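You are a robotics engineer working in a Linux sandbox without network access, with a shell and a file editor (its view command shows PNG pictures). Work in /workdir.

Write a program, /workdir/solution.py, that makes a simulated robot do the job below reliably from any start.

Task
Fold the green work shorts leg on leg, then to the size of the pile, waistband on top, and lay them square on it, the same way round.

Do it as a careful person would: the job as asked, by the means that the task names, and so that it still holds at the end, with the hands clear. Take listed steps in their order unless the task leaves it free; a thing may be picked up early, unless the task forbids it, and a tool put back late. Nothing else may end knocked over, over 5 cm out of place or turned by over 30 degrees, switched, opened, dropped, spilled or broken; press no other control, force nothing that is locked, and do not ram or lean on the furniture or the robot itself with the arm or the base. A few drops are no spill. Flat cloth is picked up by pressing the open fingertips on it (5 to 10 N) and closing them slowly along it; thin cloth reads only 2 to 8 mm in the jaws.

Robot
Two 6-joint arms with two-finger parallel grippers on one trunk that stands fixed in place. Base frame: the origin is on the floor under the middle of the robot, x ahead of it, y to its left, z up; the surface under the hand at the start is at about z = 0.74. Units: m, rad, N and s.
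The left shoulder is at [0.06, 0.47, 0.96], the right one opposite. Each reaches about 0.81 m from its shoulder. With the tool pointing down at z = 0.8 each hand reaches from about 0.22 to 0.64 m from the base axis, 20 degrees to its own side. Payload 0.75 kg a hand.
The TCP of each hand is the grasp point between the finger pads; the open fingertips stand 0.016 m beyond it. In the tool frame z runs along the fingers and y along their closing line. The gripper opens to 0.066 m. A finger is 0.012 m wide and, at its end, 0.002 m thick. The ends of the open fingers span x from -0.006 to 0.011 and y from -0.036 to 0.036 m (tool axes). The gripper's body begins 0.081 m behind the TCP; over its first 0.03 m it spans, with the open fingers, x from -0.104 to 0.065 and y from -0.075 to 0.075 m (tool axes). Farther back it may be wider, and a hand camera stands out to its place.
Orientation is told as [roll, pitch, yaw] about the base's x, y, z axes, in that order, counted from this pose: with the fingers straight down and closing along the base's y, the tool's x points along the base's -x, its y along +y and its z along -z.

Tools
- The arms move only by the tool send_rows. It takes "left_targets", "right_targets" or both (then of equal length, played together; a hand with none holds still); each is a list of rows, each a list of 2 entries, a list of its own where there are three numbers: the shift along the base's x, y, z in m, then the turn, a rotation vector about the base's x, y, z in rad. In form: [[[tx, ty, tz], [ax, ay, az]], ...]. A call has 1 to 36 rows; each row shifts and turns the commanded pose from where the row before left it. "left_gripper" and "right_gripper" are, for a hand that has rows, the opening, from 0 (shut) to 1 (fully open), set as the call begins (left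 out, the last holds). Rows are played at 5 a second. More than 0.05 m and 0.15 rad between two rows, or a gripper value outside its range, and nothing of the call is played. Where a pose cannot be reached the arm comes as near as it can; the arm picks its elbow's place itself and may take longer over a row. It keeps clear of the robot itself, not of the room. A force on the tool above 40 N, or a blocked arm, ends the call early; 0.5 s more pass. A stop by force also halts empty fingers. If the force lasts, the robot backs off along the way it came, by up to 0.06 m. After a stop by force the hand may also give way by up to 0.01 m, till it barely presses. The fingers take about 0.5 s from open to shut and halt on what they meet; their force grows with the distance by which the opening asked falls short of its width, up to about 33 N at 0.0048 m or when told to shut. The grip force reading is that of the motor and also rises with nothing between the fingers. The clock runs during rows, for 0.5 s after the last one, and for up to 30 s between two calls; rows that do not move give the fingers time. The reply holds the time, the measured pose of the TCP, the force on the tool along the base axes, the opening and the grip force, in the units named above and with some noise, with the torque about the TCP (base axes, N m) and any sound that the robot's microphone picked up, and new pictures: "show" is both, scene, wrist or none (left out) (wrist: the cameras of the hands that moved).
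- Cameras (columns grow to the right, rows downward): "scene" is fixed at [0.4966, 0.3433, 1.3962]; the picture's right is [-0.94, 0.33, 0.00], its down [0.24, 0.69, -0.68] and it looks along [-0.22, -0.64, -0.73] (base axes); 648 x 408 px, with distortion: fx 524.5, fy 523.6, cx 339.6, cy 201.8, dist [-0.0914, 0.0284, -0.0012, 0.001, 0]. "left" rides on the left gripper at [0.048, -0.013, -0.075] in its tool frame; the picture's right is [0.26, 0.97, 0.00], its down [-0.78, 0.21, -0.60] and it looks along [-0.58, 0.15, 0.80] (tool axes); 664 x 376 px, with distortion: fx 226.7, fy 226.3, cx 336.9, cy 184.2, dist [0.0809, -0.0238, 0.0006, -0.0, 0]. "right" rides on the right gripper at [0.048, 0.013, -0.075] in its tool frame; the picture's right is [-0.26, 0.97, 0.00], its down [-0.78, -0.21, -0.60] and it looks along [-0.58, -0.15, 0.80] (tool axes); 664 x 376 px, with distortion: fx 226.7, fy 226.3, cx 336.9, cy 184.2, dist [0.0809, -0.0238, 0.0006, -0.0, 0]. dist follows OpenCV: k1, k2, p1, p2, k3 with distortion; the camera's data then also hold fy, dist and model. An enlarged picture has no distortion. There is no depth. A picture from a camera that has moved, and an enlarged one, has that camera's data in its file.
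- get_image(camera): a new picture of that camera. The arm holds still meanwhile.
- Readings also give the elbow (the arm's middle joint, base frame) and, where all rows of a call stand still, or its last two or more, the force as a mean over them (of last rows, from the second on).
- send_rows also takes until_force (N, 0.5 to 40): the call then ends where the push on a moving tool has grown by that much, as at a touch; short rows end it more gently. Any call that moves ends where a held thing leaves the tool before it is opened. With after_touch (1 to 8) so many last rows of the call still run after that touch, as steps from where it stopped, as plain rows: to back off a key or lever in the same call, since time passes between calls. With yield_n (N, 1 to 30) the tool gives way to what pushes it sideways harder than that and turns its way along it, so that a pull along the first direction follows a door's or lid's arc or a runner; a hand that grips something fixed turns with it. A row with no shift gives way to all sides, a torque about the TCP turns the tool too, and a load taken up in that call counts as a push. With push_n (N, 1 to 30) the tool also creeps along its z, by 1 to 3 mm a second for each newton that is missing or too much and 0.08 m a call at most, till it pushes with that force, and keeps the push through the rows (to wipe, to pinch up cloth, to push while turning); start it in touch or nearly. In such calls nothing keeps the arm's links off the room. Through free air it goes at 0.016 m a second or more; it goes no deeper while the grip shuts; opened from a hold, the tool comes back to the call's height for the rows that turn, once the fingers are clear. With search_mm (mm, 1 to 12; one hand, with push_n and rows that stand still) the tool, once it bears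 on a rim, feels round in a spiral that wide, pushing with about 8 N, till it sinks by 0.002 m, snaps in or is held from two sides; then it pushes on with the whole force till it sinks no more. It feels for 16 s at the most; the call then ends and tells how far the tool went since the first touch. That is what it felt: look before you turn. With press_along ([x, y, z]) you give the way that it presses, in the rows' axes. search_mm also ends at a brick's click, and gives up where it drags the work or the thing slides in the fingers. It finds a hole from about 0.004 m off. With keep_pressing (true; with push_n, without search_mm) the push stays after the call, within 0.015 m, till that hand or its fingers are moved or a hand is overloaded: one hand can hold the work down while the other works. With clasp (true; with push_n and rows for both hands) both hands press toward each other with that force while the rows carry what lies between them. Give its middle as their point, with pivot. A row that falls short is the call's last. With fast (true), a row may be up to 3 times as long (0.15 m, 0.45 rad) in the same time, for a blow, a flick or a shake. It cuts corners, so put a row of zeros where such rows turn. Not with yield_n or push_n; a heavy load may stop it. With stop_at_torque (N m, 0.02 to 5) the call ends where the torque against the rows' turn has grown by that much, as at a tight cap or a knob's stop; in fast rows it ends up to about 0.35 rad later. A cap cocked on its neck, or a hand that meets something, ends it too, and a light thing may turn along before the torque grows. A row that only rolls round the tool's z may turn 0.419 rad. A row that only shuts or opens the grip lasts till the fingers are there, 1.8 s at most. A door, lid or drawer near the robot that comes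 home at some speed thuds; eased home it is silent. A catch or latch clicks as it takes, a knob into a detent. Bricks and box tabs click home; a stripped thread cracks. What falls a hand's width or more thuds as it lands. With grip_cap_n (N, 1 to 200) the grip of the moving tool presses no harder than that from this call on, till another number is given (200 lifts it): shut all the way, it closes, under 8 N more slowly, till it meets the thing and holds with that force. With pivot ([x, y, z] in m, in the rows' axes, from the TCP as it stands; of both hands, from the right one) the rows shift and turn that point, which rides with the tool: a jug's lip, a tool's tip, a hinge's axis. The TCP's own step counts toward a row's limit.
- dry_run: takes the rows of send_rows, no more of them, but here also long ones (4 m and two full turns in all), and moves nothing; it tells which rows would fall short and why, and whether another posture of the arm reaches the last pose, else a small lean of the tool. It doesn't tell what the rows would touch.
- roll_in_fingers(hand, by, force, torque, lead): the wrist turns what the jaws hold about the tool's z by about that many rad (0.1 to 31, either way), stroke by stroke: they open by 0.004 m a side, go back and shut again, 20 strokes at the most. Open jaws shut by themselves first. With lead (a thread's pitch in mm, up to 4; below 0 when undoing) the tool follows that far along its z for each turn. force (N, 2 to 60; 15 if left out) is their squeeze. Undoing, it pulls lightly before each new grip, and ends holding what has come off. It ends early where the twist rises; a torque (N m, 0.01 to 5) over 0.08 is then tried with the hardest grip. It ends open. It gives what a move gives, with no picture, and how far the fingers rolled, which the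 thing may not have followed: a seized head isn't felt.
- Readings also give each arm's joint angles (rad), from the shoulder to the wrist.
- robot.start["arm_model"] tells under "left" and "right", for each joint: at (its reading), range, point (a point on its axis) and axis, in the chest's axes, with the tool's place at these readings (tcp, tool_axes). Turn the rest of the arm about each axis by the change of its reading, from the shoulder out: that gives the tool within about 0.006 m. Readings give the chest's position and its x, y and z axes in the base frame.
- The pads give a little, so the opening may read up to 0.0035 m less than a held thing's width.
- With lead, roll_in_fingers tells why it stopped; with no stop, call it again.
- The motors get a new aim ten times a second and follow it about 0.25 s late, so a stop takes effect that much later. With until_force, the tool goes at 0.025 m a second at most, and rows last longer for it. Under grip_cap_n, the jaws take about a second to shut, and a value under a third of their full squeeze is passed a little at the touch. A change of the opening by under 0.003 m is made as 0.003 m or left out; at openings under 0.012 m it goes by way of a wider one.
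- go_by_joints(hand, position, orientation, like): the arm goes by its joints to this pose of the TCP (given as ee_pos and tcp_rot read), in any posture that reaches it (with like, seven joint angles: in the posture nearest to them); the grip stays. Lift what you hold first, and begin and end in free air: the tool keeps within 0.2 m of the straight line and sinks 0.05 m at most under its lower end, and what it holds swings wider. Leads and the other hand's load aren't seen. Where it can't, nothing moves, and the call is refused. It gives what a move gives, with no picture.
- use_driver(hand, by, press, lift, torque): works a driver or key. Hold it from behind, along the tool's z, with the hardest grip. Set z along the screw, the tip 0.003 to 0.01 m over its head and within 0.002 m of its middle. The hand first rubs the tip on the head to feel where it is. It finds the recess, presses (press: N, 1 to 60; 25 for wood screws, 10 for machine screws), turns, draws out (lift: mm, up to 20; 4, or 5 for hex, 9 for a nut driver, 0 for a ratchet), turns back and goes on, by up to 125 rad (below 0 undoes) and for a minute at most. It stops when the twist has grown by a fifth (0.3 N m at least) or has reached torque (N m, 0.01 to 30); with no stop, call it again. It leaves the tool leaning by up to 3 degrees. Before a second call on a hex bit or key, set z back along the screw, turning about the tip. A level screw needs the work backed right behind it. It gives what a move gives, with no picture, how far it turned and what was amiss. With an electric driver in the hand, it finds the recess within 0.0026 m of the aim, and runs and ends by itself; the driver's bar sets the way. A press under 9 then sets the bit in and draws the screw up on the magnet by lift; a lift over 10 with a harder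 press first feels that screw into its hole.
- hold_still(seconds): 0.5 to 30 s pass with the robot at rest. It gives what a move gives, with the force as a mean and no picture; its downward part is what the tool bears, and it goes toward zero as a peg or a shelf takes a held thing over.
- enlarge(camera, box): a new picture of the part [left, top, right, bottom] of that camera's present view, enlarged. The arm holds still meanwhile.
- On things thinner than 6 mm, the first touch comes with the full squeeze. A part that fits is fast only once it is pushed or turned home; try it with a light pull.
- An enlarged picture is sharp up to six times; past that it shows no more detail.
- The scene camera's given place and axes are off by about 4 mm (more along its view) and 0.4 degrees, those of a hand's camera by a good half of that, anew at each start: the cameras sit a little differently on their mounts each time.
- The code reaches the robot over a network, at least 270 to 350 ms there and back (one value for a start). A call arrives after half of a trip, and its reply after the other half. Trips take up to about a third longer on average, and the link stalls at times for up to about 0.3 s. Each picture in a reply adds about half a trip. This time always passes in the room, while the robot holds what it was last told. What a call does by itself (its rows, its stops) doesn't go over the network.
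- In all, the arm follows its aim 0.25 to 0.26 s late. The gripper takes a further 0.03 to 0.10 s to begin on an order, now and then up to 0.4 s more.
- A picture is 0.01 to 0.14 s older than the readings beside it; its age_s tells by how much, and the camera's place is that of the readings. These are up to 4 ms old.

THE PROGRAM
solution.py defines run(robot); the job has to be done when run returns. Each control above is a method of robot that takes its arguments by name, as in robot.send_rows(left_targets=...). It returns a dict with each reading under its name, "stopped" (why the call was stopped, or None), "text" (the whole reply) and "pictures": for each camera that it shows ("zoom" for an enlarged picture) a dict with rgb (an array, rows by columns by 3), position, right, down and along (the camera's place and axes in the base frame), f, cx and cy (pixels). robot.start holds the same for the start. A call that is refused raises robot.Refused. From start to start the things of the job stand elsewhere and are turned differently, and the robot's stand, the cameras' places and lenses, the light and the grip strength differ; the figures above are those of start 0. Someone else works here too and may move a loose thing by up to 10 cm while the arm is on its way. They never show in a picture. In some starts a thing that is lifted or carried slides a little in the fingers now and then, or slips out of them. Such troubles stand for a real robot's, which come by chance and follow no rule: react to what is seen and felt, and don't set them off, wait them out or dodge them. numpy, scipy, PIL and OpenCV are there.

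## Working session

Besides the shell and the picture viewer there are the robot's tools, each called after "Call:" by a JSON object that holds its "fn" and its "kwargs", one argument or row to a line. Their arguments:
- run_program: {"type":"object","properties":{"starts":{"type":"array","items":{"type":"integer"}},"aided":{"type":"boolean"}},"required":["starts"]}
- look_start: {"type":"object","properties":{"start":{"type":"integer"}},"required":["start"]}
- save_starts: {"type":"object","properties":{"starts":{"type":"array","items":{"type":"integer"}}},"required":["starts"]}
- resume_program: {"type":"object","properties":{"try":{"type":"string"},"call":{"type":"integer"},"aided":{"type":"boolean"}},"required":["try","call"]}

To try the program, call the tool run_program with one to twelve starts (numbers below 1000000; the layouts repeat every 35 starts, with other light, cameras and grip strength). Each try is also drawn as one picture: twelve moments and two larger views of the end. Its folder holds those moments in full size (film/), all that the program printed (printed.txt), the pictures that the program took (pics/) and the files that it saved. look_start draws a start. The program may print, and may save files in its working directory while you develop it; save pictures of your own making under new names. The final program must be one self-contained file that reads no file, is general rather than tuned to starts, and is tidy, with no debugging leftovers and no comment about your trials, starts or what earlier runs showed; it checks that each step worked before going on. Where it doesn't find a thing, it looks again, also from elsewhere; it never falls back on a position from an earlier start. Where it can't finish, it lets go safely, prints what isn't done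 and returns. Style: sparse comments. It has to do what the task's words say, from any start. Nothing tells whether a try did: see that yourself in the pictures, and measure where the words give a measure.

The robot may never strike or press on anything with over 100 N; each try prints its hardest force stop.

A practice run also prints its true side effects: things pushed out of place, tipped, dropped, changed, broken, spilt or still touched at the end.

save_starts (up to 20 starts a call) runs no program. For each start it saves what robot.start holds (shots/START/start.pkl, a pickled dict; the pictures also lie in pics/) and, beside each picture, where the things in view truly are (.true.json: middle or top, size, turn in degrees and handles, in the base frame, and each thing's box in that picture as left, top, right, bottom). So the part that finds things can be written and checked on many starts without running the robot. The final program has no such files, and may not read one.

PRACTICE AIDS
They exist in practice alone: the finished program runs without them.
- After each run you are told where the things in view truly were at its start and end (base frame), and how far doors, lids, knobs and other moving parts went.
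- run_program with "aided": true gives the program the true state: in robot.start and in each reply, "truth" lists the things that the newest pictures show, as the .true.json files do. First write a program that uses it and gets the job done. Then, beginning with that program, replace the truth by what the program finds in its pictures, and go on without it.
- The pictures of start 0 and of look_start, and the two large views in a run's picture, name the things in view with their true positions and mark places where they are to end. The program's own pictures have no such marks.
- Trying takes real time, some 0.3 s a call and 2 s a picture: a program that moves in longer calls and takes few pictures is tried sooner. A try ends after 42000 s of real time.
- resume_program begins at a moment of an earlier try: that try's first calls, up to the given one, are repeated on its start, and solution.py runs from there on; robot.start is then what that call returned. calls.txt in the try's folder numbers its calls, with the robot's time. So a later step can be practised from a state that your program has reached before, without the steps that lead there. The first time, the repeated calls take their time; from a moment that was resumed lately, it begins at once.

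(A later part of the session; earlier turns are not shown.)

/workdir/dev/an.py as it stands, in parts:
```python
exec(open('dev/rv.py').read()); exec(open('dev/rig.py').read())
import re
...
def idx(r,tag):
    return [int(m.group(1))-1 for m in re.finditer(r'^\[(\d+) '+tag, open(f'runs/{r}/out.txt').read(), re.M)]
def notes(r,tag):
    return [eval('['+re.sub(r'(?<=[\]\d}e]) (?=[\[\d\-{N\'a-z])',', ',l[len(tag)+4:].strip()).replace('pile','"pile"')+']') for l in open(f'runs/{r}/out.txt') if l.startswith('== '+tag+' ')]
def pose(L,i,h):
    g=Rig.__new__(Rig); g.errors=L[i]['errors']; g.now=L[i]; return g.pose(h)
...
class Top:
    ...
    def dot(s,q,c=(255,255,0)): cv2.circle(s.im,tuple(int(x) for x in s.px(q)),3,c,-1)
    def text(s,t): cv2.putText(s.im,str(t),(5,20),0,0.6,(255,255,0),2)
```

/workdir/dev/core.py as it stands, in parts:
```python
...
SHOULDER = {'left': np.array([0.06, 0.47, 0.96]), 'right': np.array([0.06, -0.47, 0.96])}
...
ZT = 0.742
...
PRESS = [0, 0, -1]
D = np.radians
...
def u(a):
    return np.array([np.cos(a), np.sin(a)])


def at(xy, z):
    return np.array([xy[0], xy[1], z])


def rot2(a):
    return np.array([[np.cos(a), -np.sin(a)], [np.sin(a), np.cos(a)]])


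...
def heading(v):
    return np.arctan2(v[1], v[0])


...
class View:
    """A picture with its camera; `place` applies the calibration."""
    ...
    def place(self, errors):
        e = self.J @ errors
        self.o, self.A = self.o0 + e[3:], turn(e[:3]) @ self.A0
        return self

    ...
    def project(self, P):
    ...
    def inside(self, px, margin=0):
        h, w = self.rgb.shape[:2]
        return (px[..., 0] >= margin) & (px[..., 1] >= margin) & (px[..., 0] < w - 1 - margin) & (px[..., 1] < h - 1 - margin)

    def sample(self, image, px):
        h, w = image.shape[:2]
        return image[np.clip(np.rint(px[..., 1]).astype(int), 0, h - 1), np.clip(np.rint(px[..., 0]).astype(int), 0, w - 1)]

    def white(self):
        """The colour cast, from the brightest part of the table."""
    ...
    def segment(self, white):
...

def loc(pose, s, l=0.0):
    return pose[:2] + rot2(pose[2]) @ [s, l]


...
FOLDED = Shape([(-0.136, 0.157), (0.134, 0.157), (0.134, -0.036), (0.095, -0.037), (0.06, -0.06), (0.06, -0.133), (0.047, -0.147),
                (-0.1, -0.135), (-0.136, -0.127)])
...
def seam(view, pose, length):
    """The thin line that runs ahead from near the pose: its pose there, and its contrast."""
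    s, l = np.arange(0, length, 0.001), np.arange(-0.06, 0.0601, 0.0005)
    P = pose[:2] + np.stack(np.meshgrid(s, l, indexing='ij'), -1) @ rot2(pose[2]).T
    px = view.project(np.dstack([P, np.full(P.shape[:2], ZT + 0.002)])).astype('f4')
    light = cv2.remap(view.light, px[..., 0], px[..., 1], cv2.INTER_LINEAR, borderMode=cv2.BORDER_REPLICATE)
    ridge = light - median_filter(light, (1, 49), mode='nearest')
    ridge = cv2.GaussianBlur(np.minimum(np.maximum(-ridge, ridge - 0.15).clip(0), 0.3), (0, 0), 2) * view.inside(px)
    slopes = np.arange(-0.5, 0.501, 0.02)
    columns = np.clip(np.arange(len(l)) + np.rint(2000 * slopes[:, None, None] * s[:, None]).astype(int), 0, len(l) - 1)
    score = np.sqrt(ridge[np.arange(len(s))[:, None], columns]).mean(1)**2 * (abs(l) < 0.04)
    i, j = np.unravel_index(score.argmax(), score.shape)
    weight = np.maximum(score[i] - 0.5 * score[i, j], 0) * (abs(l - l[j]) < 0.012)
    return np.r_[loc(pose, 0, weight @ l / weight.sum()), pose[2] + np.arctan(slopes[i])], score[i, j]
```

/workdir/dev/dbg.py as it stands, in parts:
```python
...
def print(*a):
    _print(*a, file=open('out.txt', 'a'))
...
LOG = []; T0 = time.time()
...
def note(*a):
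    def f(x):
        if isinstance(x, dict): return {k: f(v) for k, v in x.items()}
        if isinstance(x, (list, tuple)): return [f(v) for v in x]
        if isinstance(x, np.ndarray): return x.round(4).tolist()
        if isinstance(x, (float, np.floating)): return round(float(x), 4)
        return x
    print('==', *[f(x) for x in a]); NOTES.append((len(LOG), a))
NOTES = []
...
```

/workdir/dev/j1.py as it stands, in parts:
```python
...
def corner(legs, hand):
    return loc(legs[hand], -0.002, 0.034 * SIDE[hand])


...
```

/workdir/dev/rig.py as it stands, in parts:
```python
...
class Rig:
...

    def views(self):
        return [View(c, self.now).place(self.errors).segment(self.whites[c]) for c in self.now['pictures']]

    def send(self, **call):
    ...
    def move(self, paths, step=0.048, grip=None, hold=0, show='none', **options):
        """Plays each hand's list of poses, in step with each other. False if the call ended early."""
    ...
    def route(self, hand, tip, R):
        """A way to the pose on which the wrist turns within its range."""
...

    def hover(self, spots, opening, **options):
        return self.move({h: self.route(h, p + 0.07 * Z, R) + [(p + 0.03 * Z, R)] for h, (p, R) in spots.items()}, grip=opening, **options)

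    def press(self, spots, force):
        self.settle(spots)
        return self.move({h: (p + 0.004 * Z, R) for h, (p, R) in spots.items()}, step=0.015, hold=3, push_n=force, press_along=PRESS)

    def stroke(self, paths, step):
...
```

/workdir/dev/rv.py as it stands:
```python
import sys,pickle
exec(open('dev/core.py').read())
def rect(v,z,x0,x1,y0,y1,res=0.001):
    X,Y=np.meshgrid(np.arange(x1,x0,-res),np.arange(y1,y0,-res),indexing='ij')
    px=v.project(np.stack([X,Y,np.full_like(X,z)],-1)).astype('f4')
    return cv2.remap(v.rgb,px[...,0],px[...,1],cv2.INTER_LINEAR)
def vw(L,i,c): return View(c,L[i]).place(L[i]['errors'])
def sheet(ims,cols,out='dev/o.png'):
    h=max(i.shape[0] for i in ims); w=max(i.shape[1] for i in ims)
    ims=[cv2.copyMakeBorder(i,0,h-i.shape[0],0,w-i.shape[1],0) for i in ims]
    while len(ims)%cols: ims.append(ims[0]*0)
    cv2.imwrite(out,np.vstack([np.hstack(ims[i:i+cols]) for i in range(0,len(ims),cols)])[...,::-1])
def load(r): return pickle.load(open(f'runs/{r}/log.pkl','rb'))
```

View /workdir/dev/o.png

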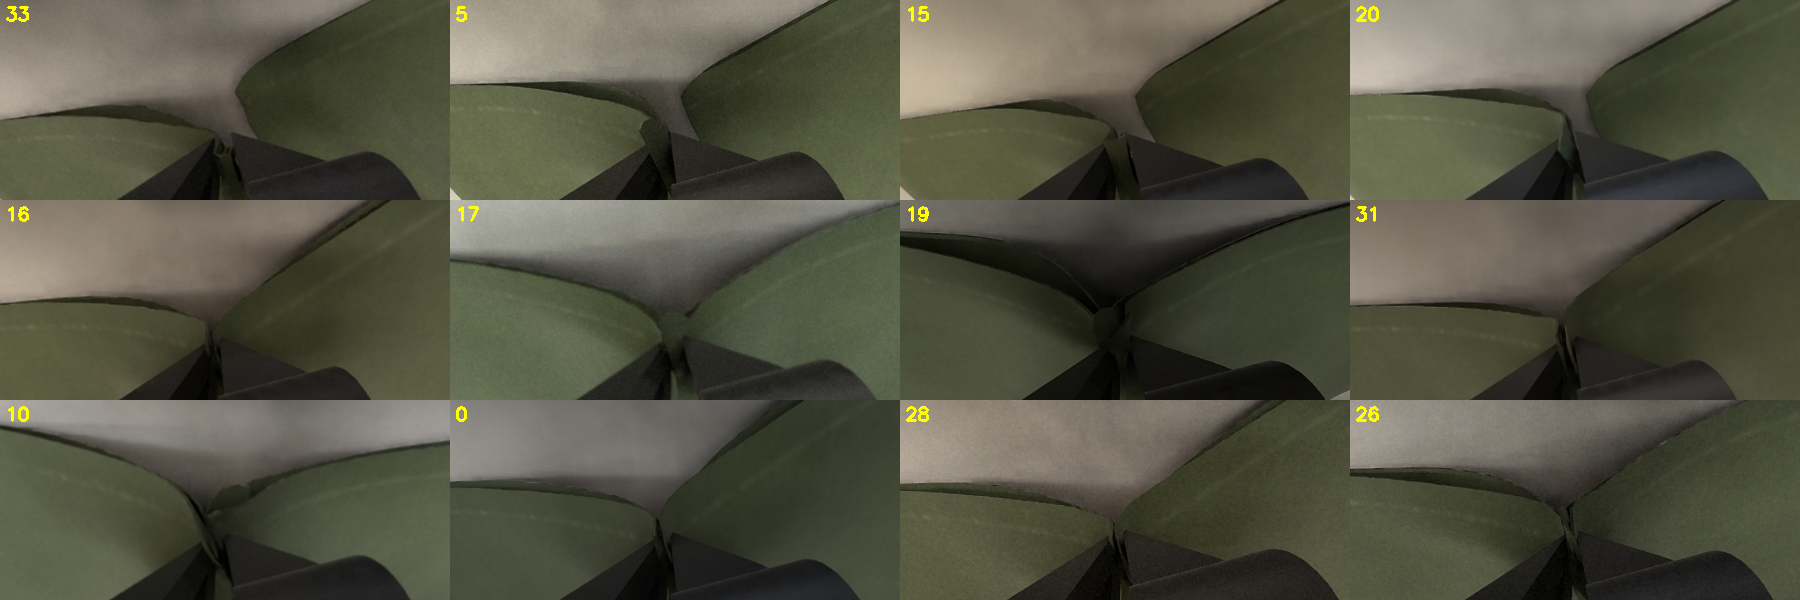

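```bash
cd /workdir && grep -h "reach\|stopped\|short" runs/01[56]*/out.txt | cut -c1-420 | head -8; grep -A4 "play<fold_across" runs/016_start17/out.txt | cut -c1-200 | head -12; python3 /tmp/b3.py | cut -c1-200; cat > /tmp/c2.py <<'E'
exec(open('dev/an.py').read()); exec(open('dev/j1.py').read())
def seg(L,i,c):
    start=pickle.load(open(f'shots/{n}/start.pkl','rb'))
    return vw(L,i,c).segment(View(c,start).white())
def hem_edge(view, line, side):
    s, l = np.meshgrid(np.arange(0.015, -0.06, -0.001), side * np.arange(0.02, 0.041, 0.002))
    px = view.project(np.dstack([line[:2] + np.stack([s, l], -1) @ rot2(line[2]).T, np.full(s.shape, ZT + 0.001)]))
    green = view.sample(view.green, px) * view.inside(px)
    return np.median(np.where(green, s, 0.015).min(1))
ims=[]
for n in '33 5 15 20 16 17 19 31 10 0 28 26'.split():
    r='016_start'+n; L=load(r)
    F=notes(r,'flat')[0]; seat=np.array(F[0]); legs={'left':np.array(F[2]),'right':np.array(F[4])}
    mid=(corner(legs,'left')+corner(legs,'right'))/2+0.014*u(seat[2]); a0=(legs['left'][2]+legs['right'][2])/2
    a=idx(r,'hover<take_hems')[0]; v=seg(L,a,'right')
    g=np.r_[mid+0.015*u(a0),a0]; line,c=seam(v,g,0.06)
    T=Top([v],g,ZT+0.002,-0.06,0.06,-0.1,0.1,0.0005); T.dot(mid,(255,0,0)); cv2.line(T.im,tuple(map(int,T.px(line[:2]))),tuple(map(int,T.px(loc(line,0.06)))),(0,255,255),1); T.text(n)
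    e=[hem_edge(v,line,k) for k in (1,-1)]
    for x,k in zip(e,(1,-1)): T.dot(loc(line,x,0.03*k))
    ims.append(T.im)
    cc=idx(r,'take_hems<run')[-1]; v=seg(L,cc,'right'); p,R=pose(L,cc,'right'); fr=[]
    for k in(1,-1):
        P=np.array([(x,k*y,0) for x in np.arange(0.005,0.0091,0.001) for y in np.arange(0.004,0.014,0.001)])@R.T+p
        px=v.project(P); fr.append(((v.sample(v.green,px)==0)&(v.sample(v.light,px)>3.4)).mean())
    print(n,np.array(e),np.degrees([line[2]-seat[2],a0-seat[2]]).round(0),np.array(fr),px.min(0).round(),px.max(0).round())
sheet(ims,4)
E
python3 /tmp/c2.py
```

```text
[29 hover<pinch] t=64.9 wall=1807 stopped in row 4 (left hand): the arm was blocked (arm near the other arm); the commanded pose is now the measured one ['left hand out of reach, approached as far as the arm can: row 4 (row 4: the arm would meet the other arm; short by 0.01 m and 0.0 rad)', 'right hand out of reach, approached as far as the arm can: row 4 (row 4: the arm would meet the other arm; short by 0.011 m and
[30 hover<pinch] t=66.4 wall=1694  ['right hand out of reach, approached as far as the arm can: row 3 (row 3: the arm would meet the other arm; short by 0.005 m and 0.035 rad)']
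[29 hover<pinch] t=73.1 wall=1780  ['left hand out of reach, approached as far as the arm can: row 3 (row 3: the arm would meet the other arm; short by 0.01 m and 0.0 rad)', 'right hand out of reach, approached as far as the arm can: row 3 (row 3: the arm would meet the other arm; short by 0.017 m and 0.087 rad)']
[24 hover<pinch] t=60.0 wall=1462  ['left hand out of reach, approached as far as the arm can: row 3 (row 3: the arm would meet the other arm; short by 0.009 m and 0.0 rad)', 'right hand out of reach, approached as far as the arm can: row 3 (row 3: the arm would meet the other arm; short by 0.01 m and 0.07 rad)']
[15 overlap<fold1] t=29.3 wall=622 stopped in row 1 (right hand): the held thing left the tool; the commanded pose is now the measured one ['stopped in row 1 (right hand): the held thing left the tool; the commanded pose is now the measured one']
[34 play<fold_across] t=90.1 wall=1865  ['left hand out of reach, approached as far as the arm can: row 11 (row 11: joint 6 at its end (1 is at the shoulder); short by 0.007 m and 0.105 rad)']
[34 play<fold_across] t=90.1 wall=1865  ['left hand out of reach, approached as far as the arm can: row 11 (row 11: joint 6 at its end (1 is at the shoulder); short by 0.007 m and 0.105 rad)']
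    l [0.418 0.121 0.951] [142.6 -12.6  -1.1] err [-15. -15. -16.] [21.1 -3.2 -0.1] F [10.9, -12.1, 0.1] Tx 0.12 w 0.007
    r [0.591 0.002 0.937] [-32.1  15.6  39.4] err [ -6.   4. -30.] [ 3.6 -0.5 -2.8] F [4.3, 6.2, -2.6] Tx 0.17 w 0.0068
    T [[0.609, -0.025, 0.744], [0.608, -0.047, 0.759], [0.582, 0.139, 0.749], [0.562, 0.135, 0.741]] neck [0.395, 0.195, 0.749] top 0.975 open 0.12
[35 play<fold_across] t=93.3 wall=1960  
    l [ 0.289 -0.033  0.78 ] [140.3  -1.9  -0.1] err [ 4.  8. 18.] [ 0.1  1.9 -0.3] F [-3.9, 11.0, 2.3] Tx 0.24 w 0.007
    r [ 0.443 -0.177  0.775] [-40.4  -0.6   0.4] err [-7.  2. 13.] [-0.4  0.6  0.4] F [10.0, 12.2, -6.3] Tx 0.09 w 0.0068
    T [[0.589, -0.08, 0.752], [0.58, -0.099, 0.741], [0.571, 0.039, 0.761], [0.556, 0.046, 0.745]] neck [0.424, 0.167, 0.752] top 0.802 open 0.28
[36 stay<fold_across] t=94.9 wall=2025  
17 right est [-3.5  2.2 -1. ] left [[-1.0, 58.0, -6.0, 0.06], [-2.0, -1.0, -2.0, 0.13]] neck z [0.753, 0.753, 0.75, 0.781]
31 right est [ 1.7 -0.8 -0.9] left [[-53.0, -56.0, -1.0, 0.0], [-43.0, 16.0, -1.0, 0.1]] neck z [0.765, 0.765, 0.763, 0.79]
10 right est [ 3.  -1.3 -0.4] left [[-11.0, 7.0, 3.0, 0.1], [5.0, -7.0, -1.0, 0.21]] neck z [0.756, 0.756, 0.752, 0.769]
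0 right est [ 1.6 -0.7 -0.2] left [[-53.0, -56.0, -0.0, 0.0], [-53.0, 34.0, 3.0, 0.07]] neck z [0.752, 0.752, 0.75, 0.774]
28 right est [ 1.8 -0.6  0.2] left [[7.0, 4.0, 3.0, 0.12], [3.0, 4.0, 4.0, 0.1]] neck z [0.75, 0.75, 0.748, 0.779]
26 right est [-0.2 -1.8 -0.9] left [[-3.0, -20.0, -1.0, 0.14], [-3.0, 12.0, -2.0, 0.3]] neck z [0.754, 0.754, 0.749, 0.787]
33 [-0.011 -0.014] [11.  6.] [0.94 0.28] [303. 135.] [326. 148.]
5 [-0.012 -0.018] [4. 4.] [0.56 0.  ] [301. 130.] [324. 144.]
15 [-0.008 -0.016] [8. 7.] [0.84 0.  ] [298. 129.] [321. 142.]
20 [-0.01  -0.017] [5. 5.] [0.6 0. ] [301. 127.] [324. 140.]
16 [-0.008 -0.012] [3. 1.] [0. 0.] [300. 134.] [323. 147.]
17 [-0.025 -0.011] [-20. -11.] [0.04 0.02] [306. 136.] [329. 149.]
19 [-0.027 -0.009] [-18. -10.] [0. 0.] [301. 132.] [323. 146.]
31 [-0.021 -0.02 ] [3. 3.] [0. 0.] [302. 131.] [325. 144.]
10 [-0.032 -0.013] [-10.  -9.] [0. 0.] [294. 127.] [317. 140.]
0 [-0.017 -0.016] [1. 2.] [0. 0.] [298. 124.] [322. 138.]
28 [-0.016 -0.016] [-1.  0.] [0.02 0.  ] [297. 127.] [320. 140.]
26 [-0.03  -0.015] [-13. -10.] [0.   0.08] [301. 127.] [324. 140.]
```

View /workdir/dev/o.png

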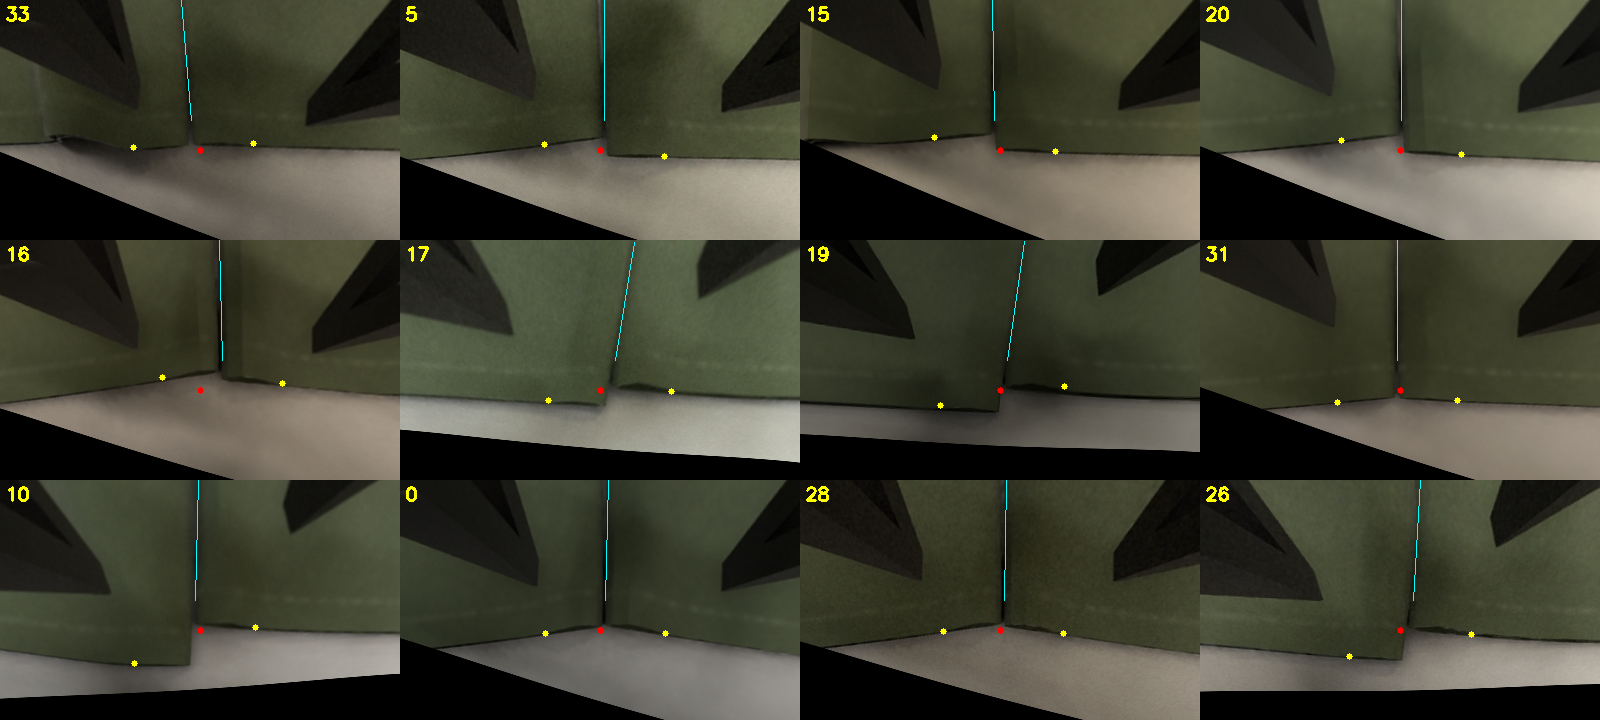

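```bash
cd /workdir && python3 - <<'E'
s=open('dev/core.py').read()
s=s.replace('''def loc(pose, s, l=0.0):
    return pose[:2] + rot2(pose[2]) @ [s, l]
''','''def loc(pose, s, l=0.0):
    return pose[:2] + np.stack(np.broadcast_arrays(s, l), -1) @ rot2(pose[2]).T
''')
s=s.replace('''def at(xy, z):
    return np.array([xy[0], xy[1], z])
''','''def at(xy, z):
    return np.insert(np.asarray(xy, float)[..., :2], 2, z, -1)
''')
s=s.replace('''    P = pose[:2] + np.stack(np.meshgrid(s, l, indexing='ij'), -1) @ rot2(pose[2]).T
    px = view.project(np.dstack([P, np.full(P.shape[:2], ZT + 0.002)])).astype('f4')
''','''    px = view.project(at(loc(pose, s[:, None], l), ZT + 0.002)).astype('f4')
''')
s+='''

def hem_edge(view, line, side):
    """Where the cloth begins beside the line."""
    s = np.arange(-0.06, 0.015, 0.001)
    px = view.project(at(loc(line, s, side * np.arange(0.02, 0.041, 0.002)[:, None]), ZT + 0.001))
    return np.median(np.where(view.sample(view.green, px) * view.inside(px), s, s[-1]).min(1))
'''
open('dev/core.py','w').write(s)
s=open('dev/rig.py').read()
s=s.replace('''        return self.move({h: (p + 0.004 * Z, R) for h, (p, R) in spots.items()}, step=0.015, hold=3, push_n=force, press_along=PRESS)
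''','''        aims = {h: (p + at(-0.004 * u(heading(p - SHOULDER[h])), 0.004), R) for h, (p, R) in spots.items()}
        return self.move(aims, step=0.015, hold=3, push_n=force, press_along=PRESS)
''')
s=s.replace('''    def hover(self, spots, opening, **options):
        return self.move({h: self.route(h, p + 0.07 * Z, R) + [(p + 0.03 * Z, R)] for h, (p, R) in spots.items()}, grip=opening, **options)
''','''    def hover(self, spots, opening, height=0.03, **options):
        paths = {h: self.route(h, p + (height + 0.04) * Z, R) + [(p + height * Z, R)] for h, (p, R) in spots.items()}
        return self.move(paths, grip=opening, **options)
''')
s=s.replace('''    def views(self):
        return [View(c, self.now).place(self.errors).segment(self.whites[c]) for c in self.now['pictures']]
''','''    def view(self, camera):
        reading = self.now if camera in self.now['pictures'] else self.robot.get_image(camera=camera)
        return View(camera, {**self.now, 'pictures': reading['pictures']}).place(self.errors).segment(self.whites[camera])

    def views(self):
        return [self.view(camera) for camera in self.whites]
''')
open('dev/rig.py','w').write(s)
s=open('dev/dbg.py').read()
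s=s.replace("NOTES.append((len(LOG), a))","NOTES.append((len(LOG), f(a)))")
open('dev/dbg.py','w').write(s)
E
cat > /tmp/c3.py <<'E'
exec(open('dev/an.py').read())
TRAIL, SLANT = 0.187, D(49)
def tow_path(start, end, hitch):
    axle = hitch + TRAIL * u(SLANT)
    way = np.linalg.norm(loc(end, *axle) - loc(start, *axle))
    count = int(np.clip(way / 0.03, 4, 16))
    def path(x):
        angles = np.r_[start[2], x[1:], end[2]]
        axles = loc(start, *axle) - x[0] * np.cumsum(u((angles[1:] + angles[:-1]) / 2 + SLANT).T, 0)
        return axles - TRAIL * u(angles[1:] + SLANT).T, angles[1:]
    def cost(x):
        places, angles = path(x)
        reach = np.linalg.norm(places - SHOULDER['right'][:2], axis=1)
        beyond = np.vstack([places + 0.19 * u(angles - 0.32).T, places + 0.12 * u(angles - 1.0).T]) - end[:2]
        limits = np.r_[reach - 0.69, 0.23 - places[:, 0], np.minimum(beyond[:, 0] - 0.17, -0.04 - beyond[:, 1])]
        steer = np.diff(np.r_[start[2], angles]) * np.interp(x[0] * np.arange(count)[::-1], [0, 0.15], [2, 1])
        return np.r_[(places[-1] - loc(end, *hitch)) / 0.002, steer / 0.17, np.maximum(limits, 0) / 0.004]
    return path(least_squares(cost, np.r_[way / count, np.linspace(start[2], end[2], count + 1)[1:-1]], x_scale=0.03).x)
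Ls=pickle.load(open('dev/layouts.pkl','rb')); print(type(Ls), list(Ls.items())[0] if isinstance(Ls,dict) else Ls[0])
E
python3 /tmp/c3.py | cut -c1-600; python3 - <<'E'
import pickle
L=pickle.load(open('/workdir/runs/016_start10/log.pkl','rb'))
print(L[0].keys()); print(L[0]['pictures']['left'].keys())
E
```

```text
<class 'dict'> (0, (array([ 0.23, -0.08]), array([ 0.515, -0.634, -0.175]), [('laundry', [0.8, -0.77], [0.165, 0.092, 0.283], -82.0)]))
dict_keys(['stopped', 'text', 't', 'left_ee_pos', 'left_tcp_rot', 'left_ft_force', 'left_wrist_torque', 'left_width', 'left_grasp_force', 'left_joint angles', 'left_elbow', 'right_ee_pos', 'right_tcp_rot', 'right_ft_force', 'right_wrist_torque', 'right_width', 'right_grasp_force', 'right_joint angles', 'right_elbow', "left joints allow a turn about the tool's z of", "right joints allow a turn about the tool's z of", 'chest position', 'chest axes', 'truth', 'pictures', 'errors'])
dict_keys(['position', 'right', 'down', 'along', 'f', 'cx', 'cy', 'fy', 'dist', 'model', 'age_s', 'rgb'])
```

```bash
cd /workdir && cat >> /tmp/c3.py <<'E'
ims=[]
h=np.array([-0.12,-0.088]); st=np.array([0.452,-0.026,D(51)])
for k,(a,p,o) in Ls.items():
    pl,an=tow_path(st,p,h)
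    err=np.linalg.norm(pl[-1]-loc(p,*h)); r=np.linalg.norm(pl-SHOULDER['right'][:2],axis=1)
    im=np.full((330,250,3),255,'u1'); f=lambda q:np.c_[(0.25-np.array(q).reshape(-1,2)[:,1])*0+ (0.95-np.array(q).reshape(-1,2)[:,0])*0+np.array(q).reshape(-1,2)[:,0]*270-10,(0.25-np.array(q).reshape(-1,2)[:,1])*290].astype('i4')
    for q,t in zip(pl,an): cv2.polylines(im,[f(loc(np.r_[q-rot2(t)@h,t],*FOLDED.polygon.T))],True,(0,160,0),1)
    cv2.polylines(im,[f(loc(p,*FOLDED.polygon.T))],True,(200,100,0),2); cv2.polylines(im,[f(pl)],False,(0,0,255),2)
    for nm,c,sz,yaw in o: cv2.polylines(im,[f(loc(np.r_[c,D(yaw)],np.array([1,1,-1,-1])*sz[0]/2,np.array([1,-1,-1,1])*sz[1]/2))],True,(255,0,0),2)
    cv2.putText(im,f'{k} e{err*1000:.0f} r{r.min():.2f}-{r.max():.2f} s{np.degrees(abs(np.diff(np.r_[st[2],an])).max()):.0f}',(3,15),0,0.45,(0,0,0),1); ims.append(im)
sheet(ims,7)
E
python3 /tmp/c3.py >/dev/null
```

```text
Traceback (most recent call last):
  File "/tmp/c3.py", line 23, in <module>
    pl,an=tow_path(st,p,h)
          ~~~~~~~~^^^^^^^^
  File "/tmp/c3.py", line 5, in tow_path
    way = np.linalg.norm(loc(end, *axle) - loc(start, *axle))
                         ~~~^^^^^^^^^^^^
  File "<string>", line 227, in loc
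IndexError: list index out of range
```

View /workdir/dev/o.png

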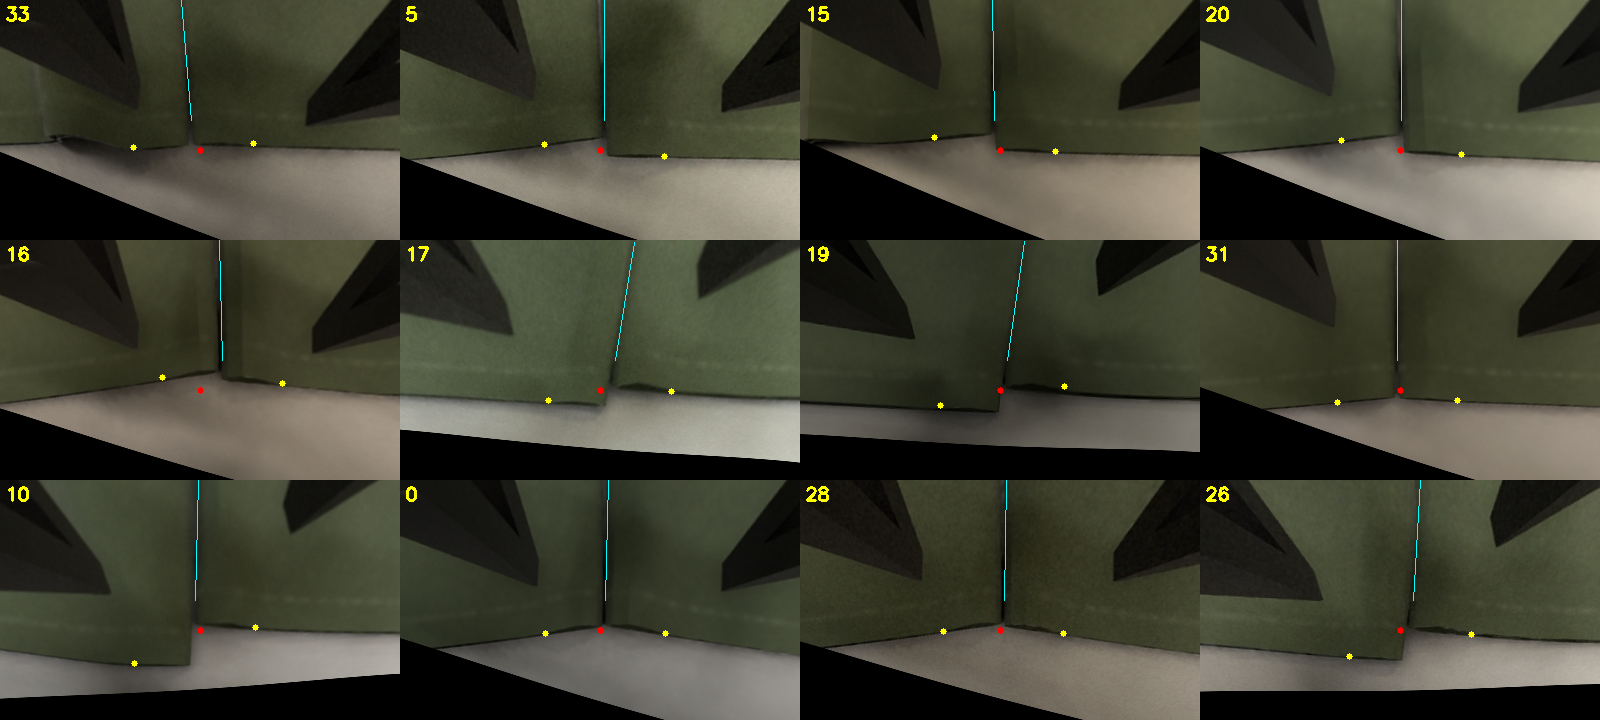

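```bash
cd /workdir && sed -i 's/^    pl,an=tow_path(st,p,h)/    if len(p)<3: print(k,p,file=sys.stderr); continue\n    pl,an=tow_path(st,np.array(p),h); p=np.array(p)/' /tmp/c3.py && python3 /tmp/c3.py >/dev/null
```

```text
2 []
3 []
4 []
6 []
7 []
8 []
9 []
11 []
12 []
13 []
14 []
18 []
21 []
22 []
23 []
25 []
27 []
30 []
32 []
34 []
```

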